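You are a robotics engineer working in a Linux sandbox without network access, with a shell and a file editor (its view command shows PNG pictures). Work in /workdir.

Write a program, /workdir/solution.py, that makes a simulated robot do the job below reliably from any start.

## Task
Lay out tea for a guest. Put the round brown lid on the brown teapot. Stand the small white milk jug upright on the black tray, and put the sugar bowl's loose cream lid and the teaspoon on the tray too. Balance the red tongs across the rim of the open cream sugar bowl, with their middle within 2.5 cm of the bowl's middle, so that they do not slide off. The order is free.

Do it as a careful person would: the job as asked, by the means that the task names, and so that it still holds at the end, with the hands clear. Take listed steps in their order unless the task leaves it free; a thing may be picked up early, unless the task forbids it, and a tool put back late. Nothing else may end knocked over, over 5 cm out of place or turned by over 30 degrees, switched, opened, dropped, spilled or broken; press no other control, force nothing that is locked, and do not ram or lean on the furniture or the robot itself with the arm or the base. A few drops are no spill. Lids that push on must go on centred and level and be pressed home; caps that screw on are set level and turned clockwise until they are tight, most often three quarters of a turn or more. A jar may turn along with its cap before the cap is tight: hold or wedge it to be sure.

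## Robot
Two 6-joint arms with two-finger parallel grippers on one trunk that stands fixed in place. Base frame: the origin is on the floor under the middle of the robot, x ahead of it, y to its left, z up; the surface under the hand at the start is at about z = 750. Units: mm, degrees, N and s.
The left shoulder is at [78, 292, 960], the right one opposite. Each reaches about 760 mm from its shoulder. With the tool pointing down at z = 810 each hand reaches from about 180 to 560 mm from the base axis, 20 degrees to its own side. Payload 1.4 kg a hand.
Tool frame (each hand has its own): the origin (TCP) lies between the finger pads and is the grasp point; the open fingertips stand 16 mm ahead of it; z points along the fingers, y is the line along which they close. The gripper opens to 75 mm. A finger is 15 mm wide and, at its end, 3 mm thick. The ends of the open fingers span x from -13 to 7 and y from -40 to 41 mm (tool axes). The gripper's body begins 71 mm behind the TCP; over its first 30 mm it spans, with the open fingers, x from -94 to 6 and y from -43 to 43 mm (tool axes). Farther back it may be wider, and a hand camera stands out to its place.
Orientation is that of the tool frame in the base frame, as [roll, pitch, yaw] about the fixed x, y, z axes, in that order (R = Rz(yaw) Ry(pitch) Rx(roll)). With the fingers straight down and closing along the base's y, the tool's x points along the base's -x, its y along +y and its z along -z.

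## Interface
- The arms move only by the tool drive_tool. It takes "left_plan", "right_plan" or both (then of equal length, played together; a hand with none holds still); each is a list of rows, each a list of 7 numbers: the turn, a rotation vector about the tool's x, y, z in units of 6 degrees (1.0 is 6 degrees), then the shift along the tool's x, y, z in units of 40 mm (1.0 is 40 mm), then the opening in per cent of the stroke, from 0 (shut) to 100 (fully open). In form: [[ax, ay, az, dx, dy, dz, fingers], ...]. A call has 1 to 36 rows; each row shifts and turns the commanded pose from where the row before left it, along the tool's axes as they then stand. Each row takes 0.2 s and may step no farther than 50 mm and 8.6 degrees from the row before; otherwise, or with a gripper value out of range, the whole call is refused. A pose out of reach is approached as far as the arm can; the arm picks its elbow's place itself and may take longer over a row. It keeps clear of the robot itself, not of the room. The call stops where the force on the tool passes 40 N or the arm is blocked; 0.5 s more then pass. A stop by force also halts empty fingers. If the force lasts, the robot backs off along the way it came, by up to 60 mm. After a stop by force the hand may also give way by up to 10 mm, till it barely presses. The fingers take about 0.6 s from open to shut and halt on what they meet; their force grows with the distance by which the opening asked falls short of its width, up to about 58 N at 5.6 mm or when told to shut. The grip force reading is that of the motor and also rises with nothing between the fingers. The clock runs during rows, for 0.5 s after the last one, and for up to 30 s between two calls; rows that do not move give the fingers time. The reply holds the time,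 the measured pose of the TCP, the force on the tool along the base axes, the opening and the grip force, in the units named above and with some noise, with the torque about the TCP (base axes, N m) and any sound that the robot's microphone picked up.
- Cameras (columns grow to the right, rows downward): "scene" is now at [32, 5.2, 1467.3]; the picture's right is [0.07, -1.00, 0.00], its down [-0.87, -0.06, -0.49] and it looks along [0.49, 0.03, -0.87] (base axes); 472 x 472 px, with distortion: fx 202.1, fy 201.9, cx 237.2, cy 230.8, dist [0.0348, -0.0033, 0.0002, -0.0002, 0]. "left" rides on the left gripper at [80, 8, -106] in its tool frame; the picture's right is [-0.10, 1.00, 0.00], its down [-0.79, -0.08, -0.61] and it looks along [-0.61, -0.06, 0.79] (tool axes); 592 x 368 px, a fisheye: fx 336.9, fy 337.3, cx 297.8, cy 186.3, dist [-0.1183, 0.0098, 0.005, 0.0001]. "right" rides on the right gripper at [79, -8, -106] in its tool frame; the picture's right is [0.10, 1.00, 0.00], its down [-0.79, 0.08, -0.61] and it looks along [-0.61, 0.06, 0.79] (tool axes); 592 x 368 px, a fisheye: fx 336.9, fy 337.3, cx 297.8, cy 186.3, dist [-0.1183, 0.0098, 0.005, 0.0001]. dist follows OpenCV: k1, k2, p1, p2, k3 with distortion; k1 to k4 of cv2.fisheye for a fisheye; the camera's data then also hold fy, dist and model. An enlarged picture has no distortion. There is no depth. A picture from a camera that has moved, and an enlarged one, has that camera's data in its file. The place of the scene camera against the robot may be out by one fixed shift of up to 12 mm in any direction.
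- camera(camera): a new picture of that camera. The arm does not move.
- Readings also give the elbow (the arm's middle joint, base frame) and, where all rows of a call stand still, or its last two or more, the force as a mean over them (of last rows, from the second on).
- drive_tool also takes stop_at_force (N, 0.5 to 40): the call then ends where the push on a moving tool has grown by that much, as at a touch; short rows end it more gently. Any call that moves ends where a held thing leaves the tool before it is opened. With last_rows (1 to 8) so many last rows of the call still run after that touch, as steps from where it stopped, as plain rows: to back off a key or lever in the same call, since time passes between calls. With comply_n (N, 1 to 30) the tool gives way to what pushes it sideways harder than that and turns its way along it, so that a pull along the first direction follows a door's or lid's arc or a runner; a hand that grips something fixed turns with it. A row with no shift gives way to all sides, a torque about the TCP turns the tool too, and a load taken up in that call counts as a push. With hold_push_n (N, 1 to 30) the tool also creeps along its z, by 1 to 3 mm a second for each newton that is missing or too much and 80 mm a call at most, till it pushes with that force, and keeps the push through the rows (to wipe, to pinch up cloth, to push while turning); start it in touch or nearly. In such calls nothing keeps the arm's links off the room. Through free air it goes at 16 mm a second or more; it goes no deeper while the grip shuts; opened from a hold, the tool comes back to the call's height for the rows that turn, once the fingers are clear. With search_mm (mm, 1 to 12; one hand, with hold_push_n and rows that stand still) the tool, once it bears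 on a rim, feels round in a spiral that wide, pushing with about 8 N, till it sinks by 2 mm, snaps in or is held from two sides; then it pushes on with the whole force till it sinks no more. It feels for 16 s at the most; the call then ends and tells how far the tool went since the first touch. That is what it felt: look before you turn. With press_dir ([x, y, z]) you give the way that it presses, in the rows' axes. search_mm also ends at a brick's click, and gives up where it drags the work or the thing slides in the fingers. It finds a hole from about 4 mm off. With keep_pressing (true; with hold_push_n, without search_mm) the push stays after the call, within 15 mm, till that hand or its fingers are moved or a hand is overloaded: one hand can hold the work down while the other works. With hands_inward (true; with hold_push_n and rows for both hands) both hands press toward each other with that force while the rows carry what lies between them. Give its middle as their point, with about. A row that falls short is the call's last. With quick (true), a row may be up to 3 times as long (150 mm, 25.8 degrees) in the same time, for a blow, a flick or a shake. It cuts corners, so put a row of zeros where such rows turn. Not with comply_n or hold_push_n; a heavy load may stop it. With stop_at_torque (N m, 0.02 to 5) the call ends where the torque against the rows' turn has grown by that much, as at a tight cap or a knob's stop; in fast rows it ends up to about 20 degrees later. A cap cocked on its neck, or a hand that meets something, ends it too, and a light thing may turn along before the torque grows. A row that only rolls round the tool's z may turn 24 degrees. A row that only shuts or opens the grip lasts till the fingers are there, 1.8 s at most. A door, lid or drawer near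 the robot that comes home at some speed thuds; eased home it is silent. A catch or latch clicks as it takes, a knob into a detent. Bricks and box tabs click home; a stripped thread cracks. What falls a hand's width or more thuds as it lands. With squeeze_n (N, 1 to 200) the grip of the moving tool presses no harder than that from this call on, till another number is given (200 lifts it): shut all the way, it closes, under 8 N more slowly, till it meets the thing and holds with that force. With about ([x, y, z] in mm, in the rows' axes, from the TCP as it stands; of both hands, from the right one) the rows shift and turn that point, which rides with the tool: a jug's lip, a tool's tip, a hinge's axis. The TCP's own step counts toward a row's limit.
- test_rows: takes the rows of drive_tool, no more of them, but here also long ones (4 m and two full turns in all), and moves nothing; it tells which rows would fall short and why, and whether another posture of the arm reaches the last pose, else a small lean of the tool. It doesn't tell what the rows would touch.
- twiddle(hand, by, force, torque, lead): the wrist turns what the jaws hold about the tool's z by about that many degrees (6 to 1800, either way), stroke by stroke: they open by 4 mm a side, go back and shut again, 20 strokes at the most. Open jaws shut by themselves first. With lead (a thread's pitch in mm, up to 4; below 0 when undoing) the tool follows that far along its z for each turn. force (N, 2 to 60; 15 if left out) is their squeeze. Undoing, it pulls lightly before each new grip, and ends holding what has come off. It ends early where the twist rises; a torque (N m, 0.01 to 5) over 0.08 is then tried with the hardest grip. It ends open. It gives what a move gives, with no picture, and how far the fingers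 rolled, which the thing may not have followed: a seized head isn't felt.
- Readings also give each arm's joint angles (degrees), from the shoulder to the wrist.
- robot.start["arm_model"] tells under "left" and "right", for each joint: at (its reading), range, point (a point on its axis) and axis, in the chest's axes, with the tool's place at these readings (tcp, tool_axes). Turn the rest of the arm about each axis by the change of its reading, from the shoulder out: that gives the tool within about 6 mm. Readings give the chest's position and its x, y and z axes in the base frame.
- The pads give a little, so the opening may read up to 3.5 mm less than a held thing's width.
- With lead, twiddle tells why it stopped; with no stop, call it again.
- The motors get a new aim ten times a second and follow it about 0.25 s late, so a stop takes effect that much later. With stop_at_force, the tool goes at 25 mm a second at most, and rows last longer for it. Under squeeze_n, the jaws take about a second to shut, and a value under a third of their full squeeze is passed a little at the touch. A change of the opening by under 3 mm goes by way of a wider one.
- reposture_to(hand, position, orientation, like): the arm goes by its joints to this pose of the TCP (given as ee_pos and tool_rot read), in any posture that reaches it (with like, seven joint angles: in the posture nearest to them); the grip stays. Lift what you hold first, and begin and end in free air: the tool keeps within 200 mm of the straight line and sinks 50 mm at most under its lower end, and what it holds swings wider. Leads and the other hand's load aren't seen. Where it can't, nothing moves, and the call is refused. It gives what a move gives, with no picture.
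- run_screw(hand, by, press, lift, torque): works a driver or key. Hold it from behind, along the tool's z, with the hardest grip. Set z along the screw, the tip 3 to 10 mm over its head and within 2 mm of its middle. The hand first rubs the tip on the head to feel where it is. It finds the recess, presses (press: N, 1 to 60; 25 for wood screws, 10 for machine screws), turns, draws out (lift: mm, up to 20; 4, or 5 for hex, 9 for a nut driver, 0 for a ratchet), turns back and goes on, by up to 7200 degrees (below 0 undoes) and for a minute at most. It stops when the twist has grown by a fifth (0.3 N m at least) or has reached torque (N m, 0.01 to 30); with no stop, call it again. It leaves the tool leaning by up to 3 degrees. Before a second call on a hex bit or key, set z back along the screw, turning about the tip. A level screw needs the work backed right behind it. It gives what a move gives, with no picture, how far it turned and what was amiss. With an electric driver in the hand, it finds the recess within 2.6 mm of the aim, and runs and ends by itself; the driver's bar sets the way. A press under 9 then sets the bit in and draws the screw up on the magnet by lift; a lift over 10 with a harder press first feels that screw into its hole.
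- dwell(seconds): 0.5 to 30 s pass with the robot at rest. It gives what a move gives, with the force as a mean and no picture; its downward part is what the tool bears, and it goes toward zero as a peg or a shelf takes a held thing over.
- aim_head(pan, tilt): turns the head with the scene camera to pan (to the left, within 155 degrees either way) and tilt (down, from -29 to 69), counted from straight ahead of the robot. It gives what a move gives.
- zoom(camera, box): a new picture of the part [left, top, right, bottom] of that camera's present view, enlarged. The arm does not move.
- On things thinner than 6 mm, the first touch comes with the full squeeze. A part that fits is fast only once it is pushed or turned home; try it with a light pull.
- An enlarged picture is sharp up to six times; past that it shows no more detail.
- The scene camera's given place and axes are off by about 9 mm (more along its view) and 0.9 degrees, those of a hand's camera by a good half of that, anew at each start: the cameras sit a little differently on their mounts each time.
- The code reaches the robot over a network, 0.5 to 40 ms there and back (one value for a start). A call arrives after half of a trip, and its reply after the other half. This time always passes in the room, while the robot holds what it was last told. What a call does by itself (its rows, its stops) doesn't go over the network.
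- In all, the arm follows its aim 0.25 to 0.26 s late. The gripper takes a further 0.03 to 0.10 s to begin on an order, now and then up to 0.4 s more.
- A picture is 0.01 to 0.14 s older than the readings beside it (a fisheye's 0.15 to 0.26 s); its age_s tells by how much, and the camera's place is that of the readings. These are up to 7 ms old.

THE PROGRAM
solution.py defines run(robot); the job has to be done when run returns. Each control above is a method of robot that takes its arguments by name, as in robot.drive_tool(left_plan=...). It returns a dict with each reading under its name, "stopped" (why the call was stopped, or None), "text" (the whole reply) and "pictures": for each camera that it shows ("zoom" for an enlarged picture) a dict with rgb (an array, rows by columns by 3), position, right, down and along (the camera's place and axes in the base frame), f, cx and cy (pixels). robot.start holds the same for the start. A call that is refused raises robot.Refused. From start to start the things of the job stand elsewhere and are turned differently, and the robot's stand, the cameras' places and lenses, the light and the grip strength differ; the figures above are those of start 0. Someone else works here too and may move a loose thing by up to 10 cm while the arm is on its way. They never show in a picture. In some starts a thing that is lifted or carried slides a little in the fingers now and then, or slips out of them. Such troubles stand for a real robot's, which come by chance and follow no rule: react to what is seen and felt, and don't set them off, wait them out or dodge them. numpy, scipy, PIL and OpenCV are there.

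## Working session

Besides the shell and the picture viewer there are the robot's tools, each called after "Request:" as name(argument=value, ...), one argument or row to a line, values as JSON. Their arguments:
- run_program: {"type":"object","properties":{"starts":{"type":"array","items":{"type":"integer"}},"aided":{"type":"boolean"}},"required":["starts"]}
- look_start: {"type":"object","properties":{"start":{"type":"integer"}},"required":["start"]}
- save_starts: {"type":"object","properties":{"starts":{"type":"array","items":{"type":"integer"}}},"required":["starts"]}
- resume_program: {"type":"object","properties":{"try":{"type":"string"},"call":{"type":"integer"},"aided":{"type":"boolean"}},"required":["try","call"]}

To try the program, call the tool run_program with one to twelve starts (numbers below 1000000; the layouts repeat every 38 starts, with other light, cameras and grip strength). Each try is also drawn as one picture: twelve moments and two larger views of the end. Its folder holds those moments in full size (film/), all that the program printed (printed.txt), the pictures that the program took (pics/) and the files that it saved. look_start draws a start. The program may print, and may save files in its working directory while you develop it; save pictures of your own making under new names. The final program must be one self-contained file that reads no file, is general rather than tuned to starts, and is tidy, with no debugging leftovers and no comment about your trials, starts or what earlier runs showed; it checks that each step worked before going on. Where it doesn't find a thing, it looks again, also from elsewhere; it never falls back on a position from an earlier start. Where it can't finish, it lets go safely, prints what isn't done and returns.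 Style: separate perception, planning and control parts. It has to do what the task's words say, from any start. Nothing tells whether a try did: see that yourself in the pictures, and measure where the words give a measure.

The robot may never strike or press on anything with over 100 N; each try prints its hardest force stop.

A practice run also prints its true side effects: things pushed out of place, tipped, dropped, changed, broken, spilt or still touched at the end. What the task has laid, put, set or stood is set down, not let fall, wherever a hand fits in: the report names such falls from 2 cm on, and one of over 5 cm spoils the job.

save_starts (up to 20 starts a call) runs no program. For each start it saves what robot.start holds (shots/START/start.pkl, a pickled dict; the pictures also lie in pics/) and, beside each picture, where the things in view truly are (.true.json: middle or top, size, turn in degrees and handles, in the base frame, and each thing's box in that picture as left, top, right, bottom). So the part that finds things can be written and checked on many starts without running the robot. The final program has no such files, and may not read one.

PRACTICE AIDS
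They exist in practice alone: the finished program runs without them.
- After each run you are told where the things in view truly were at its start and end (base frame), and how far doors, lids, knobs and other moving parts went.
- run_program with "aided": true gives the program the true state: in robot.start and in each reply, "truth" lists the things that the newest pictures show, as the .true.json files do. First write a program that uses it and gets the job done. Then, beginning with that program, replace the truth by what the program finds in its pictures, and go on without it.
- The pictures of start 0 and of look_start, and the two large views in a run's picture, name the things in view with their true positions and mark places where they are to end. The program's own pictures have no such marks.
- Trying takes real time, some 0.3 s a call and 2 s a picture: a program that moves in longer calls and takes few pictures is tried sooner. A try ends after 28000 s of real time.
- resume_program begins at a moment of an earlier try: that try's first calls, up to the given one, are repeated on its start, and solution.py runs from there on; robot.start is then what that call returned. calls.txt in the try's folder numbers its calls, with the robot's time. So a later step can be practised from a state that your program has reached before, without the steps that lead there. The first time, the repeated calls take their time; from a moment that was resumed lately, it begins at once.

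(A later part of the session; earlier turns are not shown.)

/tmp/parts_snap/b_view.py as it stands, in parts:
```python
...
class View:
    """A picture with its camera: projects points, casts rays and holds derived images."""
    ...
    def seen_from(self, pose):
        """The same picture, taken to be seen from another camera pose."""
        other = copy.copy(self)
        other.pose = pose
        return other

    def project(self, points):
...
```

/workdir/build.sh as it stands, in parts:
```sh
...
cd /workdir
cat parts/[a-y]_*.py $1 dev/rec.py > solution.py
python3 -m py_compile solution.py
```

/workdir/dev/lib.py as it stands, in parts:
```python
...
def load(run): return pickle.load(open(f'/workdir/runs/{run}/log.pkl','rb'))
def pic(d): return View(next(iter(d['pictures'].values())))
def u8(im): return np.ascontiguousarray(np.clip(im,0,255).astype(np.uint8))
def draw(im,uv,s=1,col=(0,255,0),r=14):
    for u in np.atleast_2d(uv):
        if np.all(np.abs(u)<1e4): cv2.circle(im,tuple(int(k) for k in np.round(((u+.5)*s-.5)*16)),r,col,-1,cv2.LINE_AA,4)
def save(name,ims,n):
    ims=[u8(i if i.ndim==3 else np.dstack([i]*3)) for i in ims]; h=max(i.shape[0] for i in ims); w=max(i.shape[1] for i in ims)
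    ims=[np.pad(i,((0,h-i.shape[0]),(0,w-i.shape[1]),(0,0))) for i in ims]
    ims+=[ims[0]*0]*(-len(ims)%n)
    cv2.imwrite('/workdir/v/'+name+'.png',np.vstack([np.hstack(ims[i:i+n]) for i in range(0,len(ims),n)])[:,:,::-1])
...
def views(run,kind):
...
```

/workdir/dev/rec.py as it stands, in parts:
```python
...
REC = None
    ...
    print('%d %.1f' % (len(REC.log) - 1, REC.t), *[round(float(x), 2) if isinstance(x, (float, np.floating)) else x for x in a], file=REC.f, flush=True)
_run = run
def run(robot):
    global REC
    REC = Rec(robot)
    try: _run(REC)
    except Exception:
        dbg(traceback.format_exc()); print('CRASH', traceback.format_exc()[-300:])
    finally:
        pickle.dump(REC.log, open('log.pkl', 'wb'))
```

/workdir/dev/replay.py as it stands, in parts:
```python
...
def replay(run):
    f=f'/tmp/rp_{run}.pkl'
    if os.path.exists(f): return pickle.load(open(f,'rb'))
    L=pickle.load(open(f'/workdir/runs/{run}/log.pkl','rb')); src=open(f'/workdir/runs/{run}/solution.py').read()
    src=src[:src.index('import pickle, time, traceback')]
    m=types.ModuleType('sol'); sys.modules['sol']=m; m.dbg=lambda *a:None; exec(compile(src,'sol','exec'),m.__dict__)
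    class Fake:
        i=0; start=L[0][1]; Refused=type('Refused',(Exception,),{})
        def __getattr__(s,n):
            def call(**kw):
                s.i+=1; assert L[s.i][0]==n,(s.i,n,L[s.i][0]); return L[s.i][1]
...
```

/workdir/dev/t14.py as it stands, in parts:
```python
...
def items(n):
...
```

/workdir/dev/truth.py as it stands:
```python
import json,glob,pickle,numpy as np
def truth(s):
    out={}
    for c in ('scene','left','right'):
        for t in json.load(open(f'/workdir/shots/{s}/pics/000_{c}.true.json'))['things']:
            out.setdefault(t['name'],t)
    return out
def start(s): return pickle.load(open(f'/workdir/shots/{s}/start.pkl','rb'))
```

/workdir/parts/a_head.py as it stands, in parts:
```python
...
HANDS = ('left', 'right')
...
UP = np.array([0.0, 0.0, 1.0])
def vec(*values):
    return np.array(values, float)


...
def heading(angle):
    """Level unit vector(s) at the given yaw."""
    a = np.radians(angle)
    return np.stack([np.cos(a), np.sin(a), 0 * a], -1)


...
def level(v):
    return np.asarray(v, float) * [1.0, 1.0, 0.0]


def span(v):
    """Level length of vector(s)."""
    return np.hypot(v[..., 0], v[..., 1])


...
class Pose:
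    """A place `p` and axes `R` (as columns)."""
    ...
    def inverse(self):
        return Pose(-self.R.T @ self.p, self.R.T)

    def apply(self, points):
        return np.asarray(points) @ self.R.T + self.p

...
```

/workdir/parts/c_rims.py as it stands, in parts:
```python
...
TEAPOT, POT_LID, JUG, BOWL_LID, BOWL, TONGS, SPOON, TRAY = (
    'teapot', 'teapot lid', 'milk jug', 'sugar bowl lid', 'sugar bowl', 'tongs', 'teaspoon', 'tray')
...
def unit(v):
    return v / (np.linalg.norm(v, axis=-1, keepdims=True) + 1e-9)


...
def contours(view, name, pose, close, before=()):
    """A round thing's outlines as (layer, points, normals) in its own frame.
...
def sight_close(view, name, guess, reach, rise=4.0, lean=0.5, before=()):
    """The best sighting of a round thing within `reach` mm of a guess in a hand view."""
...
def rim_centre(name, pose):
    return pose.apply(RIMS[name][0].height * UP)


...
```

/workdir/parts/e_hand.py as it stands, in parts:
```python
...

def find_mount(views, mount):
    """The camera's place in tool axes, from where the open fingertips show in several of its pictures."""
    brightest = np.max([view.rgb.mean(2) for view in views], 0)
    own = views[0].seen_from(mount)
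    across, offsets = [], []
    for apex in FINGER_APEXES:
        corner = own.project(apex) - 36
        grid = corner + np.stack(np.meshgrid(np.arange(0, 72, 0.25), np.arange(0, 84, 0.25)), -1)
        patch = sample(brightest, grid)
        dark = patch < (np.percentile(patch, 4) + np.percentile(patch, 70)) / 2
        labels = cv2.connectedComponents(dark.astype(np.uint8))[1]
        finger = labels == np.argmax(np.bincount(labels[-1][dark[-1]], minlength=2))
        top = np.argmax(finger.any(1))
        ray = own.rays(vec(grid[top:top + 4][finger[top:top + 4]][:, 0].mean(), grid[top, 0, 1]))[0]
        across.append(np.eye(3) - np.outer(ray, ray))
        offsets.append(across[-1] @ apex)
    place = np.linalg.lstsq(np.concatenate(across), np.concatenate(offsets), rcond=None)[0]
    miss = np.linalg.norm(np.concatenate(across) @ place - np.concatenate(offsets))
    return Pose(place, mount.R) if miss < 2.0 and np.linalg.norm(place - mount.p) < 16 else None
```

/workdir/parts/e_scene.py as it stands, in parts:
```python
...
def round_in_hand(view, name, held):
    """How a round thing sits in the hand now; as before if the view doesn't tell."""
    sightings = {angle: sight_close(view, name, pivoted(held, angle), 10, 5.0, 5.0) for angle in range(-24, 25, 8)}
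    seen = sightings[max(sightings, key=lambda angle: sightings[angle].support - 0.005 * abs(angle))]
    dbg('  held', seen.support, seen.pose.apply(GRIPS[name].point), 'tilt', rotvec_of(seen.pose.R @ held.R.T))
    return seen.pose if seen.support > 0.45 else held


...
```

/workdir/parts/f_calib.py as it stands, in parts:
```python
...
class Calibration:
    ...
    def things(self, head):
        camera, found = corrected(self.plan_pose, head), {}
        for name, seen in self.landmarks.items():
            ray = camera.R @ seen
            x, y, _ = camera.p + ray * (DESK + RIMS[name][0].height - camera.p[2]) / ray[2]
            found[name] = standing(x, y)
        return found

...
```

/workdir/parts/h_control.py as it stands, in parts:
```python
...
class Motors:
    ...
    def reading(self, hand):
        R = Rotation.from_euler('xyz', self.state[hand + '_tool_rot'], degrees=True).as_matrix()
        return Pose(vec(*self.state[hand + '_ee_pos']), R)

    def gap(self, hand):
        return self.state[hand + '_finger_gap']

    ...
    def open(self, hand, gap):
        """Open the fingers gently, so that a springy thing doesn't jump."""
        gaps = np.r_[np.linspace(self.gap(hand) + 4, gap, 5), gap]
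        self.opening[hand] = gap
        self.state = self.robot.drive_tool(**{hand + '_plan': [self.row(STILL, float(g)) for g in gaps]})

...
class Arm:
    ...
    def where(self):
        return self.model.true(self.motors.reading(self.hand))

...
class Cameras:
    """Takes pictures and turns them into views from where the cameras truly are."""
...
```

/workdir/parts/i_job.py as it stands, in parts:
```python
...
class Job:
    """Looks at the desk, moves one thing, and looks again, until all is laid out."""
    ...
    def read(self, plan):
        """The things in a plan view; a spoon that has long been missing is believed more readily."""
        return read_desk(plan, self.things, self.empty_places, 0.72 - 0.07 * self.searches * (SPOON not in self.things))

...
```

```bash
cd /workdir && python3 - <<'E'
s=open('dev/rec.py').read()
s=s.replace("_run = run\n","""_run = run
OUT = []; _J = []; _pp = lambda p: (p.p, p.R)
_init, _look, _desk = Job.__init__, Cameras.look, Cameras.desk
def _init2(j, r): _init(j, r); _J.append(j)
def _things(): return {n: _pp(p) for n, p in _J[-1].things.items()} if _J else {}
def _look2(c, arm):
    v = _look(c, arm); OUT.append(dict(i=len(REC.log) - 1, kind='hand', hand=arm.hand, pose=_pp(v.pose), tool=_pp(arm.where()), mount=_pp(arm.model.mount), gap=c.motors.gap(arm.hand), things=_things(), truth=REC.log[-1][1].get('truth'), load=arm.load, held=arm.held and _pp(arm.held))); return v
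def _desk2(c):
    i = len(REC.log); v = _desk(c); OUT.append(dict(i=i, kind='plan', head=c.head.copy(), things=_things(), truth=REC.log[i][1].get('truth'))); return v
Job.__init__, Cameras.look, Cameras.desk = _init2, _look2, _desk2
""").replace("        pickle.dump(REC.log, open('log.pkl', 'wb'))","        pickle.dump(REC.log, open('log.pkl', 'wb')); pickle.dump(OUT, open('views.pkl', 'wb'))")
open('dev/rec.py','w').write(s)
s=open('dev/replay.py').read()
s=s.replace("    if os.path.exists(f)","    if os.path.exists(f'/workdir/runs/{run}/views.pkl'): f=f'/workdir/runs/{run}/views.pkl'\n    if os.path.exists(f)")
open('dev/replay.py','w').write(s)
E
sed -i 's/np.linalg.norm(place - mount.p) < 16/np.linalg.norm(place - mount.p) < 28/' parts/e_hand.py
df -h /workdir | tail -1; du -sh runs
for p in "12 33 36 0" "31 34 10 11"; do (for s in $p; do python3 -c "
import sys; sys.path.insert(0,'dev')
from replay import replay
replay('020_start$s')" > /dev/null; done) & done; wait; grep -c "mount None" runs/018*/dbg.txt runs/020*/dbg.txt | grep -v ":0"
```

```text
/dev/vda        252G  5.5G   76G   7% /
3.8G	runs
runs/018_start6/dbg.txt:2
runs/018_start8/dbg.txt:1
runs/020_start10/dbg.txt:1
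runs/020_start13/dbg.txt:2
```

```bash
cd /workdir && cat > dev/t38.py <<'E'
from lib import *
src=open('parts/e_hand.py').read(); src=src[src.index('def find_mount'):].replace('    return Pose(place','    print(run,hand,place-mount.p,round(miss,2))\n    return Pose(place')
exec(src)
for run in ('018_start6','018_start8','020_start10'):
  L=load(run)
  for hand in HANDS:
    P=[pic(d) for k,d in L[:32] if k=='camera' and d['args']['camera']==hand]
    d=L[0][1]; R=Rotation.from_euler('xyz',d[hand+'_tool_rot'],degrees=True).as_matrix()
    m=Pose(vec(*d[hand+'_ee_pos']),R).inverse()@View(d['pictures'][hand]).pose
    find_mount(P,m)
E
python3 dev/t38.py; cat > dev/t39.py <<'E'
from lib import *
# lid-vs-pot vision error against truth in all seat looks
ims=[]
for run in sys.argv[1:]:
    for o in views(run,'hand'):
        if o['load']!=POT_LID or span(o['tool'].p-o['things'][TEAPOT].p)>50: continue
        v=o['view']; T={t['name']:t for t in o['truth']}
        lid=o['tool']@round_in_hand(v.seen_from(o['tool'].inverse()@v.pose),POT_LID,Pose(*o['held']))
        s=sight_close(v,TEAPOT,o['things'][TEAPOT],16,4.0,.5,[(POT_LID,lid)])
        est=lid.apply(8*UP)-rim_centre(TEAPOT,s.pose)
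        true=vec(*T[POT_LID]['centre'])-vec(*T[TEAPOT]['centre'])-2.8*heading(T[TEAPOT]['yaw'])+[0,0,797-839.3-12]
        a=unit(level(o['tool'].R[:,2])); e=est-true
        print(run[4:],o['i'],'pitch %.0f sup %.2f h %.0f err along %.1f across %.1f z %.1f'%(np.degrees(np.arccos(-o['tool'].R[2,2])),s.support,true[2]-2.7,e@a,e@np.cross(UP,a),e[2]))
        if abs(e@a)>float(os.environ.get('E',2.5)):
            im=u8((v.rgb/255)**.5*255)
            im=cv2.resize(im,None,fx=1.5,fy=1.5,interpolation=cv2.INTER_CUBIC)
            draw(im,v.project(s.pose.apply(contours(v,TEAPOT,s.pose,True,[(POT_LID,lid)])[0][1]))[::2],1.5,r=12); draw(im,v.project(lid.apply(contours(v,POT_LID,lid,True)[0][1]))[::2],1.5,(0,255,255),r=12)
            im=u8(im[:290,250:650]); cv2.putText(im,'%s %d'%(run[9:],o['i']),(0,280),0,.6,(0,255,255)); ims.append(im)
if ims: save('a',ims[:16],4)
E
python3 dev/t39.py 020_start{12,31,33,3,13} 018_start5
```

```text
018_start6 left [-9.11  0.58  8.08] 0.31
018_start6 right [14.94 -5.83 -9.72] 0.03
018_start8 left [-2.23 -0.41  9.89] 0.14
018_start8 right [ 15.08   7.96 -29.7 ] 2.58
020_start10 left [ 3.35 -2.62 -9.  ] 4.38
020_start10 right [-0.67 -0.53 -0.24] 0.43
start12 323 pitch 55 sup 0.70 h 39 err along 15.1 across -1.4 z -7.4
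start12 328 pitch 55 sup 0.75 h 23 err along 9.2 across -1.0 z -1.0
start12 351 pitch 52 sup 0.75 h 18 err along 10.3 across -0.7 z -1.8
start12 365 pitch 52 sup 0.73 h 18 err along 0.8 across 0.4 z -6.2
start31 72 pitch 33 sup 0.78 h 43 err along 0.3 across -0.4 z 0.4
start31 75 pitch 32 sup 0.80 h 18 err along -3.1 across -0.5 z 3.6
start31 86 pitch 35 sup 0.80 h 13 err along -0.5 across 0.4 z -0.1
start31 97 pitch 35 sup 0.82 h 21 err along 0.1 across 0.3 z 0.1
start33 73 pitch 47 sup 0.75 h 35 err along 9.3 across -1.3 z -2.2
start33 77 pitch 47 sup 0.77 h 25 err along 1.8 across -1.6 z -1.0
start33 85 pitch 51 sup 0.70 h 27 err along 13.9 across -2.8 z -5.3
start33 108 pitch 47 sup 0.81 h 20 err along 2.1 across -0.8 z 0.1
start3 71 pitch 45 sup 0.39 h 43 err along -2.2 across -2.2 z -4.2
start3 141 pitch 45 sup 0.41 h 43 err along -0.7 across -0.5 z -3.5
start3 204 pitch 49 sup 0.44 h 42 err along 10.2 across -1.2 z -9.4
start3 269 pitch 45 sup 0.44 h 43 err along 1.6 across 0.3 z -5.0
start3 335 pitch 50 sup 0.26 h 35 err along 6.1 across -2.4 z -6.9
start13 82 pitch 35 sup 0.69 h 37 err along 0.5 across -0.7 z -1.0
start13 88 pitch 33 sup 0.72 h 20 err along 1.6 across 0.1 z -0.6
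start13 101 pitch 36 sup 0.75 h 19 err along 1.2 across 0.2 z -0.2
start5 73 pitch 46 sup 0.72 h 41 err along 0.4 across -1.2 z -1.1
start5 79 pitch 47 sup 0.82 h 20 err along 1.7 across -1.6 z -0.8
start5 99 pitch 45 sup 0.81 h 20 err along 0.1 across -1.1 z 0.1
start5 110 pitch 47 sup 0.80 h 16 err along 2.2 across -0.9 z -1.1
```

View /workdir/v/a.png

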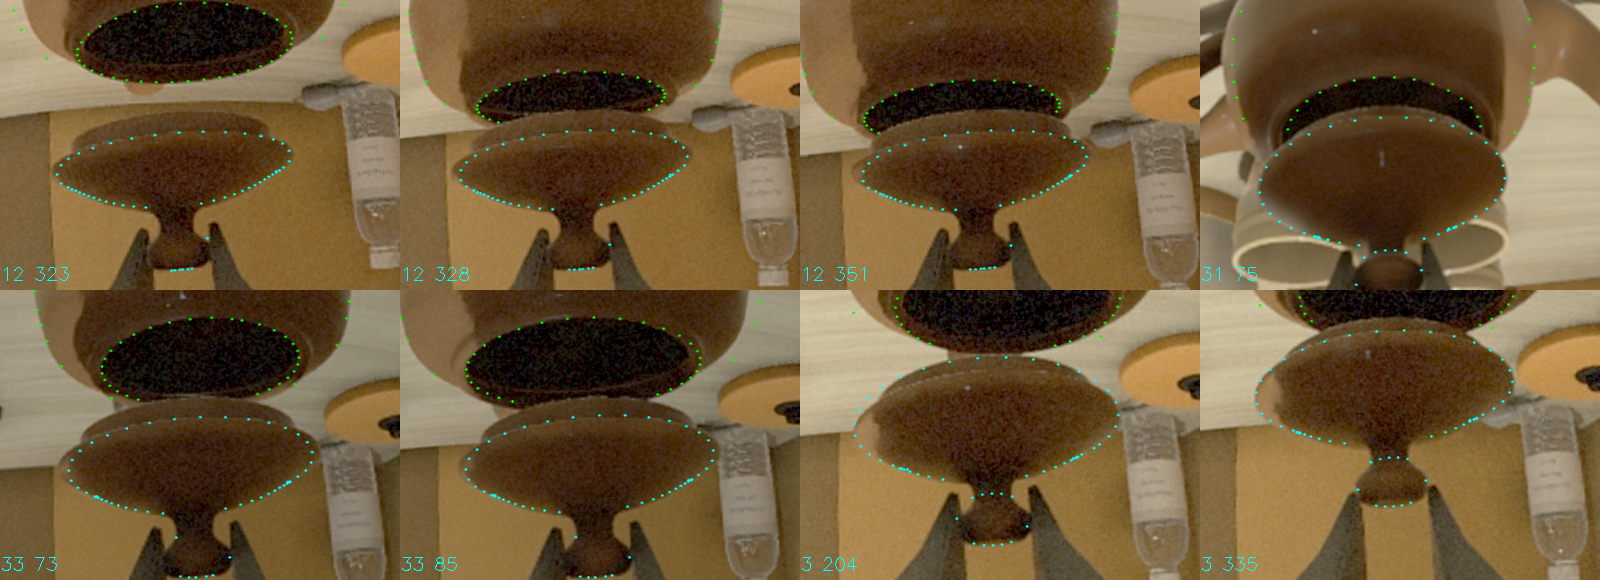

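```bash
cd /workdir; ls; wc -l parts/*.py; cat build.sh; ls runs 2>/dev/null | tail -30
```

```text
__pycache__
build.sh
dev
parts
parts_v1
pics
runs
shots
solution.py
start0
v
  101 parts/a_head.py
   35 parts/a_kin.py
  166 parts/b_view.py
  278 parts/c_rims.py
  114 parts/d_stencil.py
   49 parts/e_hand.py
  207 parts/e_scene.py
  147 parts/f_calib.py
  337 parts/g_plan.py
  231 parts/h_control.py
  278 parts/i_job.py
 1943 total
#!/bin/bash
# usage: build.sh [experiment file]
cd /workdir
cat parts/[a-y]_*.py $1 dev/rec.py > solution.py
python3 -m py_compile solution.py
014_start4
015_start1
015_start2
015_start4
016_start2
016_start5
016_start6
016_start7
016_start8
016_start9
017_start8
018_start15
018_start19
018_start25
018_start28
018_start5
018_start6
018_start7
018_start8
019_start8
020_start0
020_start10
020_start11
020_start12
020_start13
020_start3
020_start31
020_start33
020_start34
020_start36
```

```bash
cd /workdir; cat parts/i_job.py
```

```text
# ======================================================================================
# The job
# ======================================================================================

# Pitch, swing and height of the looks that calibrate a hand; the second set is for when the first isn't enough.
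CALIBRATION_LOOKS = (((15, -25, 945), (35, 0, 925), (20, 25, 935)), ((25, -10, 960), (10, 10, 930), (30, 30, 970)))
# Bearing, distance, swing and pitch of the looks with which a hand searches the desk.
SEARCH_LOOKS = ((25, 420, -55, 20), (0, 330, 0, 5), (-45, 330, 0, 5), (-45, 450, 55, 25), (-10, 480, 0, 25))
# Shifts along and across the line of sight with which the teapot's lid is tried, and how far it sinks from the rim.
LID_NUDGES = ((-1, 0), (-1, 0), (1.5, 0), (-3.5, 0), (-1, 2), (-1, -2))
LID_SINK = 6.5
MOST_MOVES, MOST_FAILURES, MOST_SEARCHES = 18, 5, 3
TASKS = {POT_LID: 'the lid is not on the teapot', BOWL_LID: "the sugar bowl's lid is not on the tray",
         SPOON: 'the teaspoon is not on the tray', JUG: 'the milk jug is not on the tray',
         TONGS: 'the tongs are not across the sugar bowl'}


class Job:
    """Looks at the desk, moves one thing, and looks again, until all is laid out."""

    def __init__(self, robot):
        self.robot = robot
        self.motors = Motors(robot)
        self.cameras = Cameras(robot, self.motors)
        self.arms = {hand: Arm(self.motors, hand) for hand in HANDS}
        self.things, self.bare = {}, np.zeros((0, 3))
        self.failed, self.empty_places = [], []
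        self.lid_sits = False
        self.tongs_grasped = None
        self.searches = 0

    def work(self):
        self.motors.drive({hand: [PARKED[hand]] for hand in HANDS})
        self.robot.aim_head(pan=8, tilt=56)
        self.calibrate()
        self.survey()
        for _ in range(MOST_MOVES):
            todo = [name for name in self.unfinished() if {name, GOALS[name]} <= self.things.keys()
                    and sum(move.name == name for move in self.failed) < MOST_FAILURES]
            move = choose_move(todo, self.things, self.bare, self.failed)
            if move is None:
                break
            self.carry_out(move)
            self.survey()
            if move.final and move.name in self.unfinished() and not any(move is other for other in self.failed):
                print('The %s did not stay in its place.' % move.name)
                self.failed.append(move)

    def unfinished(self):
        return [name for name in GOALS if not is_done(name, self.things) or (name == POT_LID and not self.lid_sits)]

    # ---- Getting to know the desk ----

    def calibrate(self):
        for _ in range(3):
            plan = self.cameras.desk()
            things = {name: pose for name in RIMS if (pose := find_round(plan, name))}
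            if len(things) >= 3:
                break
        if not things:
            raise Setback('none of the china is in sight')
        calibration, looks, hands = Calibration(plan, things), [], HANDS
        for styles in CALIBRATION_LOOKS:
            for hand in hands:
                own = []
                for style in styles:
                    self.arms[hand].swing(look_pose(hand, self.cameras.mounts[hand], style, things))
                    own.append(self.cameras.raw_look(hand))
                self.arms[hand].swing(PARKED[hand])
                looks += own
                mount = find_mount([look.view for look in looks if look.hand == hand], self.cameras.mounts[hand])
                dbg('mount', mount and mount.p - self.cameras.mounts[hand].p)
                calibration.arms[hand].mount = mount or self.cameras.mounts[hand]
                for look in own:
                    hide_gripper(look.view, calibration.arms[hand].mount, FULL_GAP)
            agreed = calibration.solve(looks)
            dbg('calib', agreed, calibration.head, *[a.errors for a in calibration.arms.values()])
            hands = [hand for hand in HANDS if agreed[hand] < 5 or calibration.arms[hand].mount is self.cameras.mounts[hand]]
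            if not hands:
                break
        self.cameras.head = calibration.head
        for hand, arm in self.arms.items():
            arm.model = calibration.arms[hand]

    def read(self, plan):
        """The things in a plan view; a spoon that has long been missing is believed more readily."""
        return read_desk(plan, self.things, self.empty_places, 0.72 - 0.07 * self.searches * (SPOON not in self.things))

    def survey(self):
        """Find all things afresh; one that is hidden now keeps the place where it last was."""
        plan = self.cameras.desk()
        seen = self.read(plan)
        if TEAPOT in seen and POT_LID not in seen and is_done(POT_LID, self.things):
            del self.things[POT_LID]
        self.things.update(seen)
        self.bare = bare_places(plan)
        dbg('survey', len(seen), len(self.bare), {n: np.r_[p.p, bearing(p.R[:, 0])].round(1).tolist() for n, p in seen.items()})
        if SHAPES.keys() - self.things.keys() and self.searches < MOST_SEARCHES:
            self.searches += 1
            self.search()
        self.lid_sits &= is_done(POT_LID, self.things)

    def search(self):
        """Look for missing things with the hands' cameras."""
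        for hand, arm in self.arms.items():
            side = 1 if hand == 'left' else -1
            for angle, radius, swing, pitch in SEARCH_LOOKS:
                missing = SHAPES.keys() - self.things.keys()
                if missing:
                    arm.swing(Pose(level(SHOULDERS[hand]) + radius * heading(side * angle) + 950 * UP,
                                   pointing(side * (angle + swing), pitch)))
                    view = self.cameras.look(arm)
                    seen = self.read(plan_view([view], view.pose.p, *DESK_AREA))
                    dbg('search', missing, list(seen))
                    self.things.update({name: seen[name] for name in missing & seen.keys()})
            arm.swing(PARKED[hand])

    def refind(self, view, name, reach, before=()):
        """Measure a thing in a hand view; if it isn't there, forget its place."""
        found = locate(view, name, self.things, reach, before)
        if found is None:
            raise Setback('the %s is not where it was' % name)
        self.things[name] = found
        return found

    # ---- Moving one thing ----

    def carry_out(self, move):
        arm, origin = self.arms[move.hand], self.things[move.name]
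        dbg('MOVE', move.name, move.hand, move.cost, move.final, np.degrees(np.arcsin(-move.grasp.R[2, 0])), move.grasp.p, move.goal.p)
        try:
            if self.take(arm, move):
                self.put(arm, move.seats)
        except Setback as why:
            print('Moving the %s: %s.' % (move.name, why))
            dbg('SETBACK', why)
            self.failed.append(move)
            self.recover(arm, origin)
        arm.withdraw(self.things)

    def take(self, arm, move):
        """Grasp and lift a thing. False if a close look shows that there is no need to."""
        name, planned = move.name, self.things[move.name]
        self.motors.opening[arm.hand] = GRIPS[name].gap
        lookout = first_look_pose(name, arm.hand, move.grasp, self.things)
        arm.travel(lookout, self.things)
        arm.approach(lookout, 5, 15)
        try:
            pose = self.refind(self.cameras.look(arm), name, 20)
        except Setback:
            self.empty_places.append(planned.p)
            self.things.pop(name)
            raise
        arm.approach(moved_along(move.grasp, name, planned, pose).shifted((36 if name == JUG else 20) * UP), 3, 10)
        view = self.cameras.look(arm)
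        if name == POT_LID and is_done(name, self.things) and lid_is_seated(view, self.things[TEAPOT]):
            self.lid_sits = True
            return False
        pose = self.refind(view, name, 8)
        grasp = moved_along(move.grasp, name, planned, pose)
        if name == SPOON:
            pose = pose.shifted(arm.creep(grasp) * UP)
            arm.relax()
        else:
            arm.approach(grasp, 1.5, 5)
        dbg('pad at', arm.where().local(pose.apply(GRIPS[name].point)), pose.p[2])
        arm.grasp(name, pose)
        if name == TONGS:
            self.tongs_grasped = in_tool_axes(self.cameras.look(arm), arm), arm.held
        arm.rise(LIFT)
        self.watch_load(arm)
        return True

    def watch_load(self, arm):
        """Look whether the thing is still in the hand and how it sits there. Returns the view."""
        view = self.cameras.look(arm)
        arm.check_load()
        if arm.load == TONGS:
            arm.held = tongs_in_hand(in_tool_axes(view, arm), *self.tongs_grasped)
        elif arm.load in RIMS:
            arm.held = round_in_hand(in_tool_axes(view, arm), arm.load, arm.held)
        return view

    def carry(self, arm, seats):
        """Bring the held thing upright over one of the seats. Returns its pose on that seat and the view of it."""
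        for _ in range(3):
            held = arm.held
            carry = plan_carry(arm.load, arm.hand, arm.where(), held, seats, self.things)
            if carry is None:
                raise Setback('there is no way to carry it')
            _, goal, way = carry
            dbg('carry', carry[0], goal.p, max(p.p[2] for p in way) - way[0].p[2])
            arm.follow(way[1:], 25)
            view = self.watch_load(arm)
            if support_of(arm.load, goal.p[2]) == BOWL and arm.held.angle_to(self.tongs_grasped[1]) > 7:
                raise Setback('they have slid in the fingers')
            if held.angle_to(arm.held) < 7:
                break
        return goal, view

    def put(self, arm, seats):
        """Carry the held thing to one of the seats, set it down and let go."""
        name = arm.load
        goal = self.aim_at_seat(arm, *self.carry(arm, seats), 22)
        on_teapot = support_of(name, goal.p[2]) == TEAPOT
        if on_teapot:
            goal = self.seat_lid(arm, goal)
        else:
            above = arm.creep(goal @ arm.held.inverse())
            dbg('  touch', above)
            if above > 15:
                raise Setback('something is in its place')
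        arm.let_go()
        self.things[name] = goal
        if on_teapot:
            arm.rise(18)
            self.lid_sits = lid_is_seated(self.cameras.look(arm), self.things[TEAPOT])
        arm.rise(HOVER - 18 * on_teapot)

    def aim_at_seat(self, arm, goal, view, reach):
        """The held thing's goal as it is now, from a view of what is to bear it."""
        name = arm.load
        before = [(name, arm.where() @ arm.held)] if name in RIMS else []
        if support := support_of(name, goal.p[2]):
            old = self.things[support]
            return goal.shifted(self.refind(view, support, reach, before).p - old.p)
        before += [(other, self.things[other]) for other in (JUG, BOWL_LID) if other != name and other in self.things]
        tray = self.things.get(TRAY)
        if tray and on_tray(tray, goal.p) and not tray_is_at(view, tray, goal.p, before):
            raise Setback('the tray is not where it was')
        return goal

    def seat_lid(self, arm, goal):
        """Centre the lid over the teapot by sight and lower it till it has sunk into the opening."""
        for along, across in LID_NUDGES:
            arm.approach((goal @ arm.held.inverse()).shifted((LID_SINK + 12) * UP), 2.5, 8)
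            goal = self.aim_at_seat(arm, goal, self.watch_load(arm), 6)
            sideways = unit(level(arm.where().R[:, 1]))
            on_rim = (goal @ arm.held.inverse()).shifted(along * np.cross(sideways, UP) + across * sideways + LID_SINK * UP)
            arm.approach(on_rim.shifted(6 * UP), 1, 4)
            above = arm.creep(on_rim, 3.0)
            dbg('  lid above', above)
            if above < -LID_SINK / 2:
                return goal
        raise Setback('it does not sink into the opening')

    def recover(self, arm, origin):
        """Set a held thing back where it came from, or else down where it is, and clear the hand."""
        try:
            if arm.load:
                arm.rise(12)
                self.put(arm, Seats(origin.p[None], np.zeros(1)))
                return
        except Setback as why:
            dbg('SETBACK 2', why)
        self.set_down(arm)
        arm.rise(HOVER)

    def set_down(self, arm):
        with suppress(Setback):
            if arm.load:
                arm.creep(arm.where().shifted((DESK - (arm.where() @ arm.held).p[2]) * UP))
                arm.let_go()


def run(robot):
    job = Job(robot)
    try:
        job.work()
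    except (Setback, robot.Refused) as why:
        print('Stopped: %s.' % why)
        for arm in job.arms.values():
            job.set_down(arm)
            arm.withdraw(job.things)
    unfinished = job.unfinished()
    print('Not done: %s.' % '; '.join(TASKS[name] for name in unfinished) if unfinished else 'Tea is laid out.')
```

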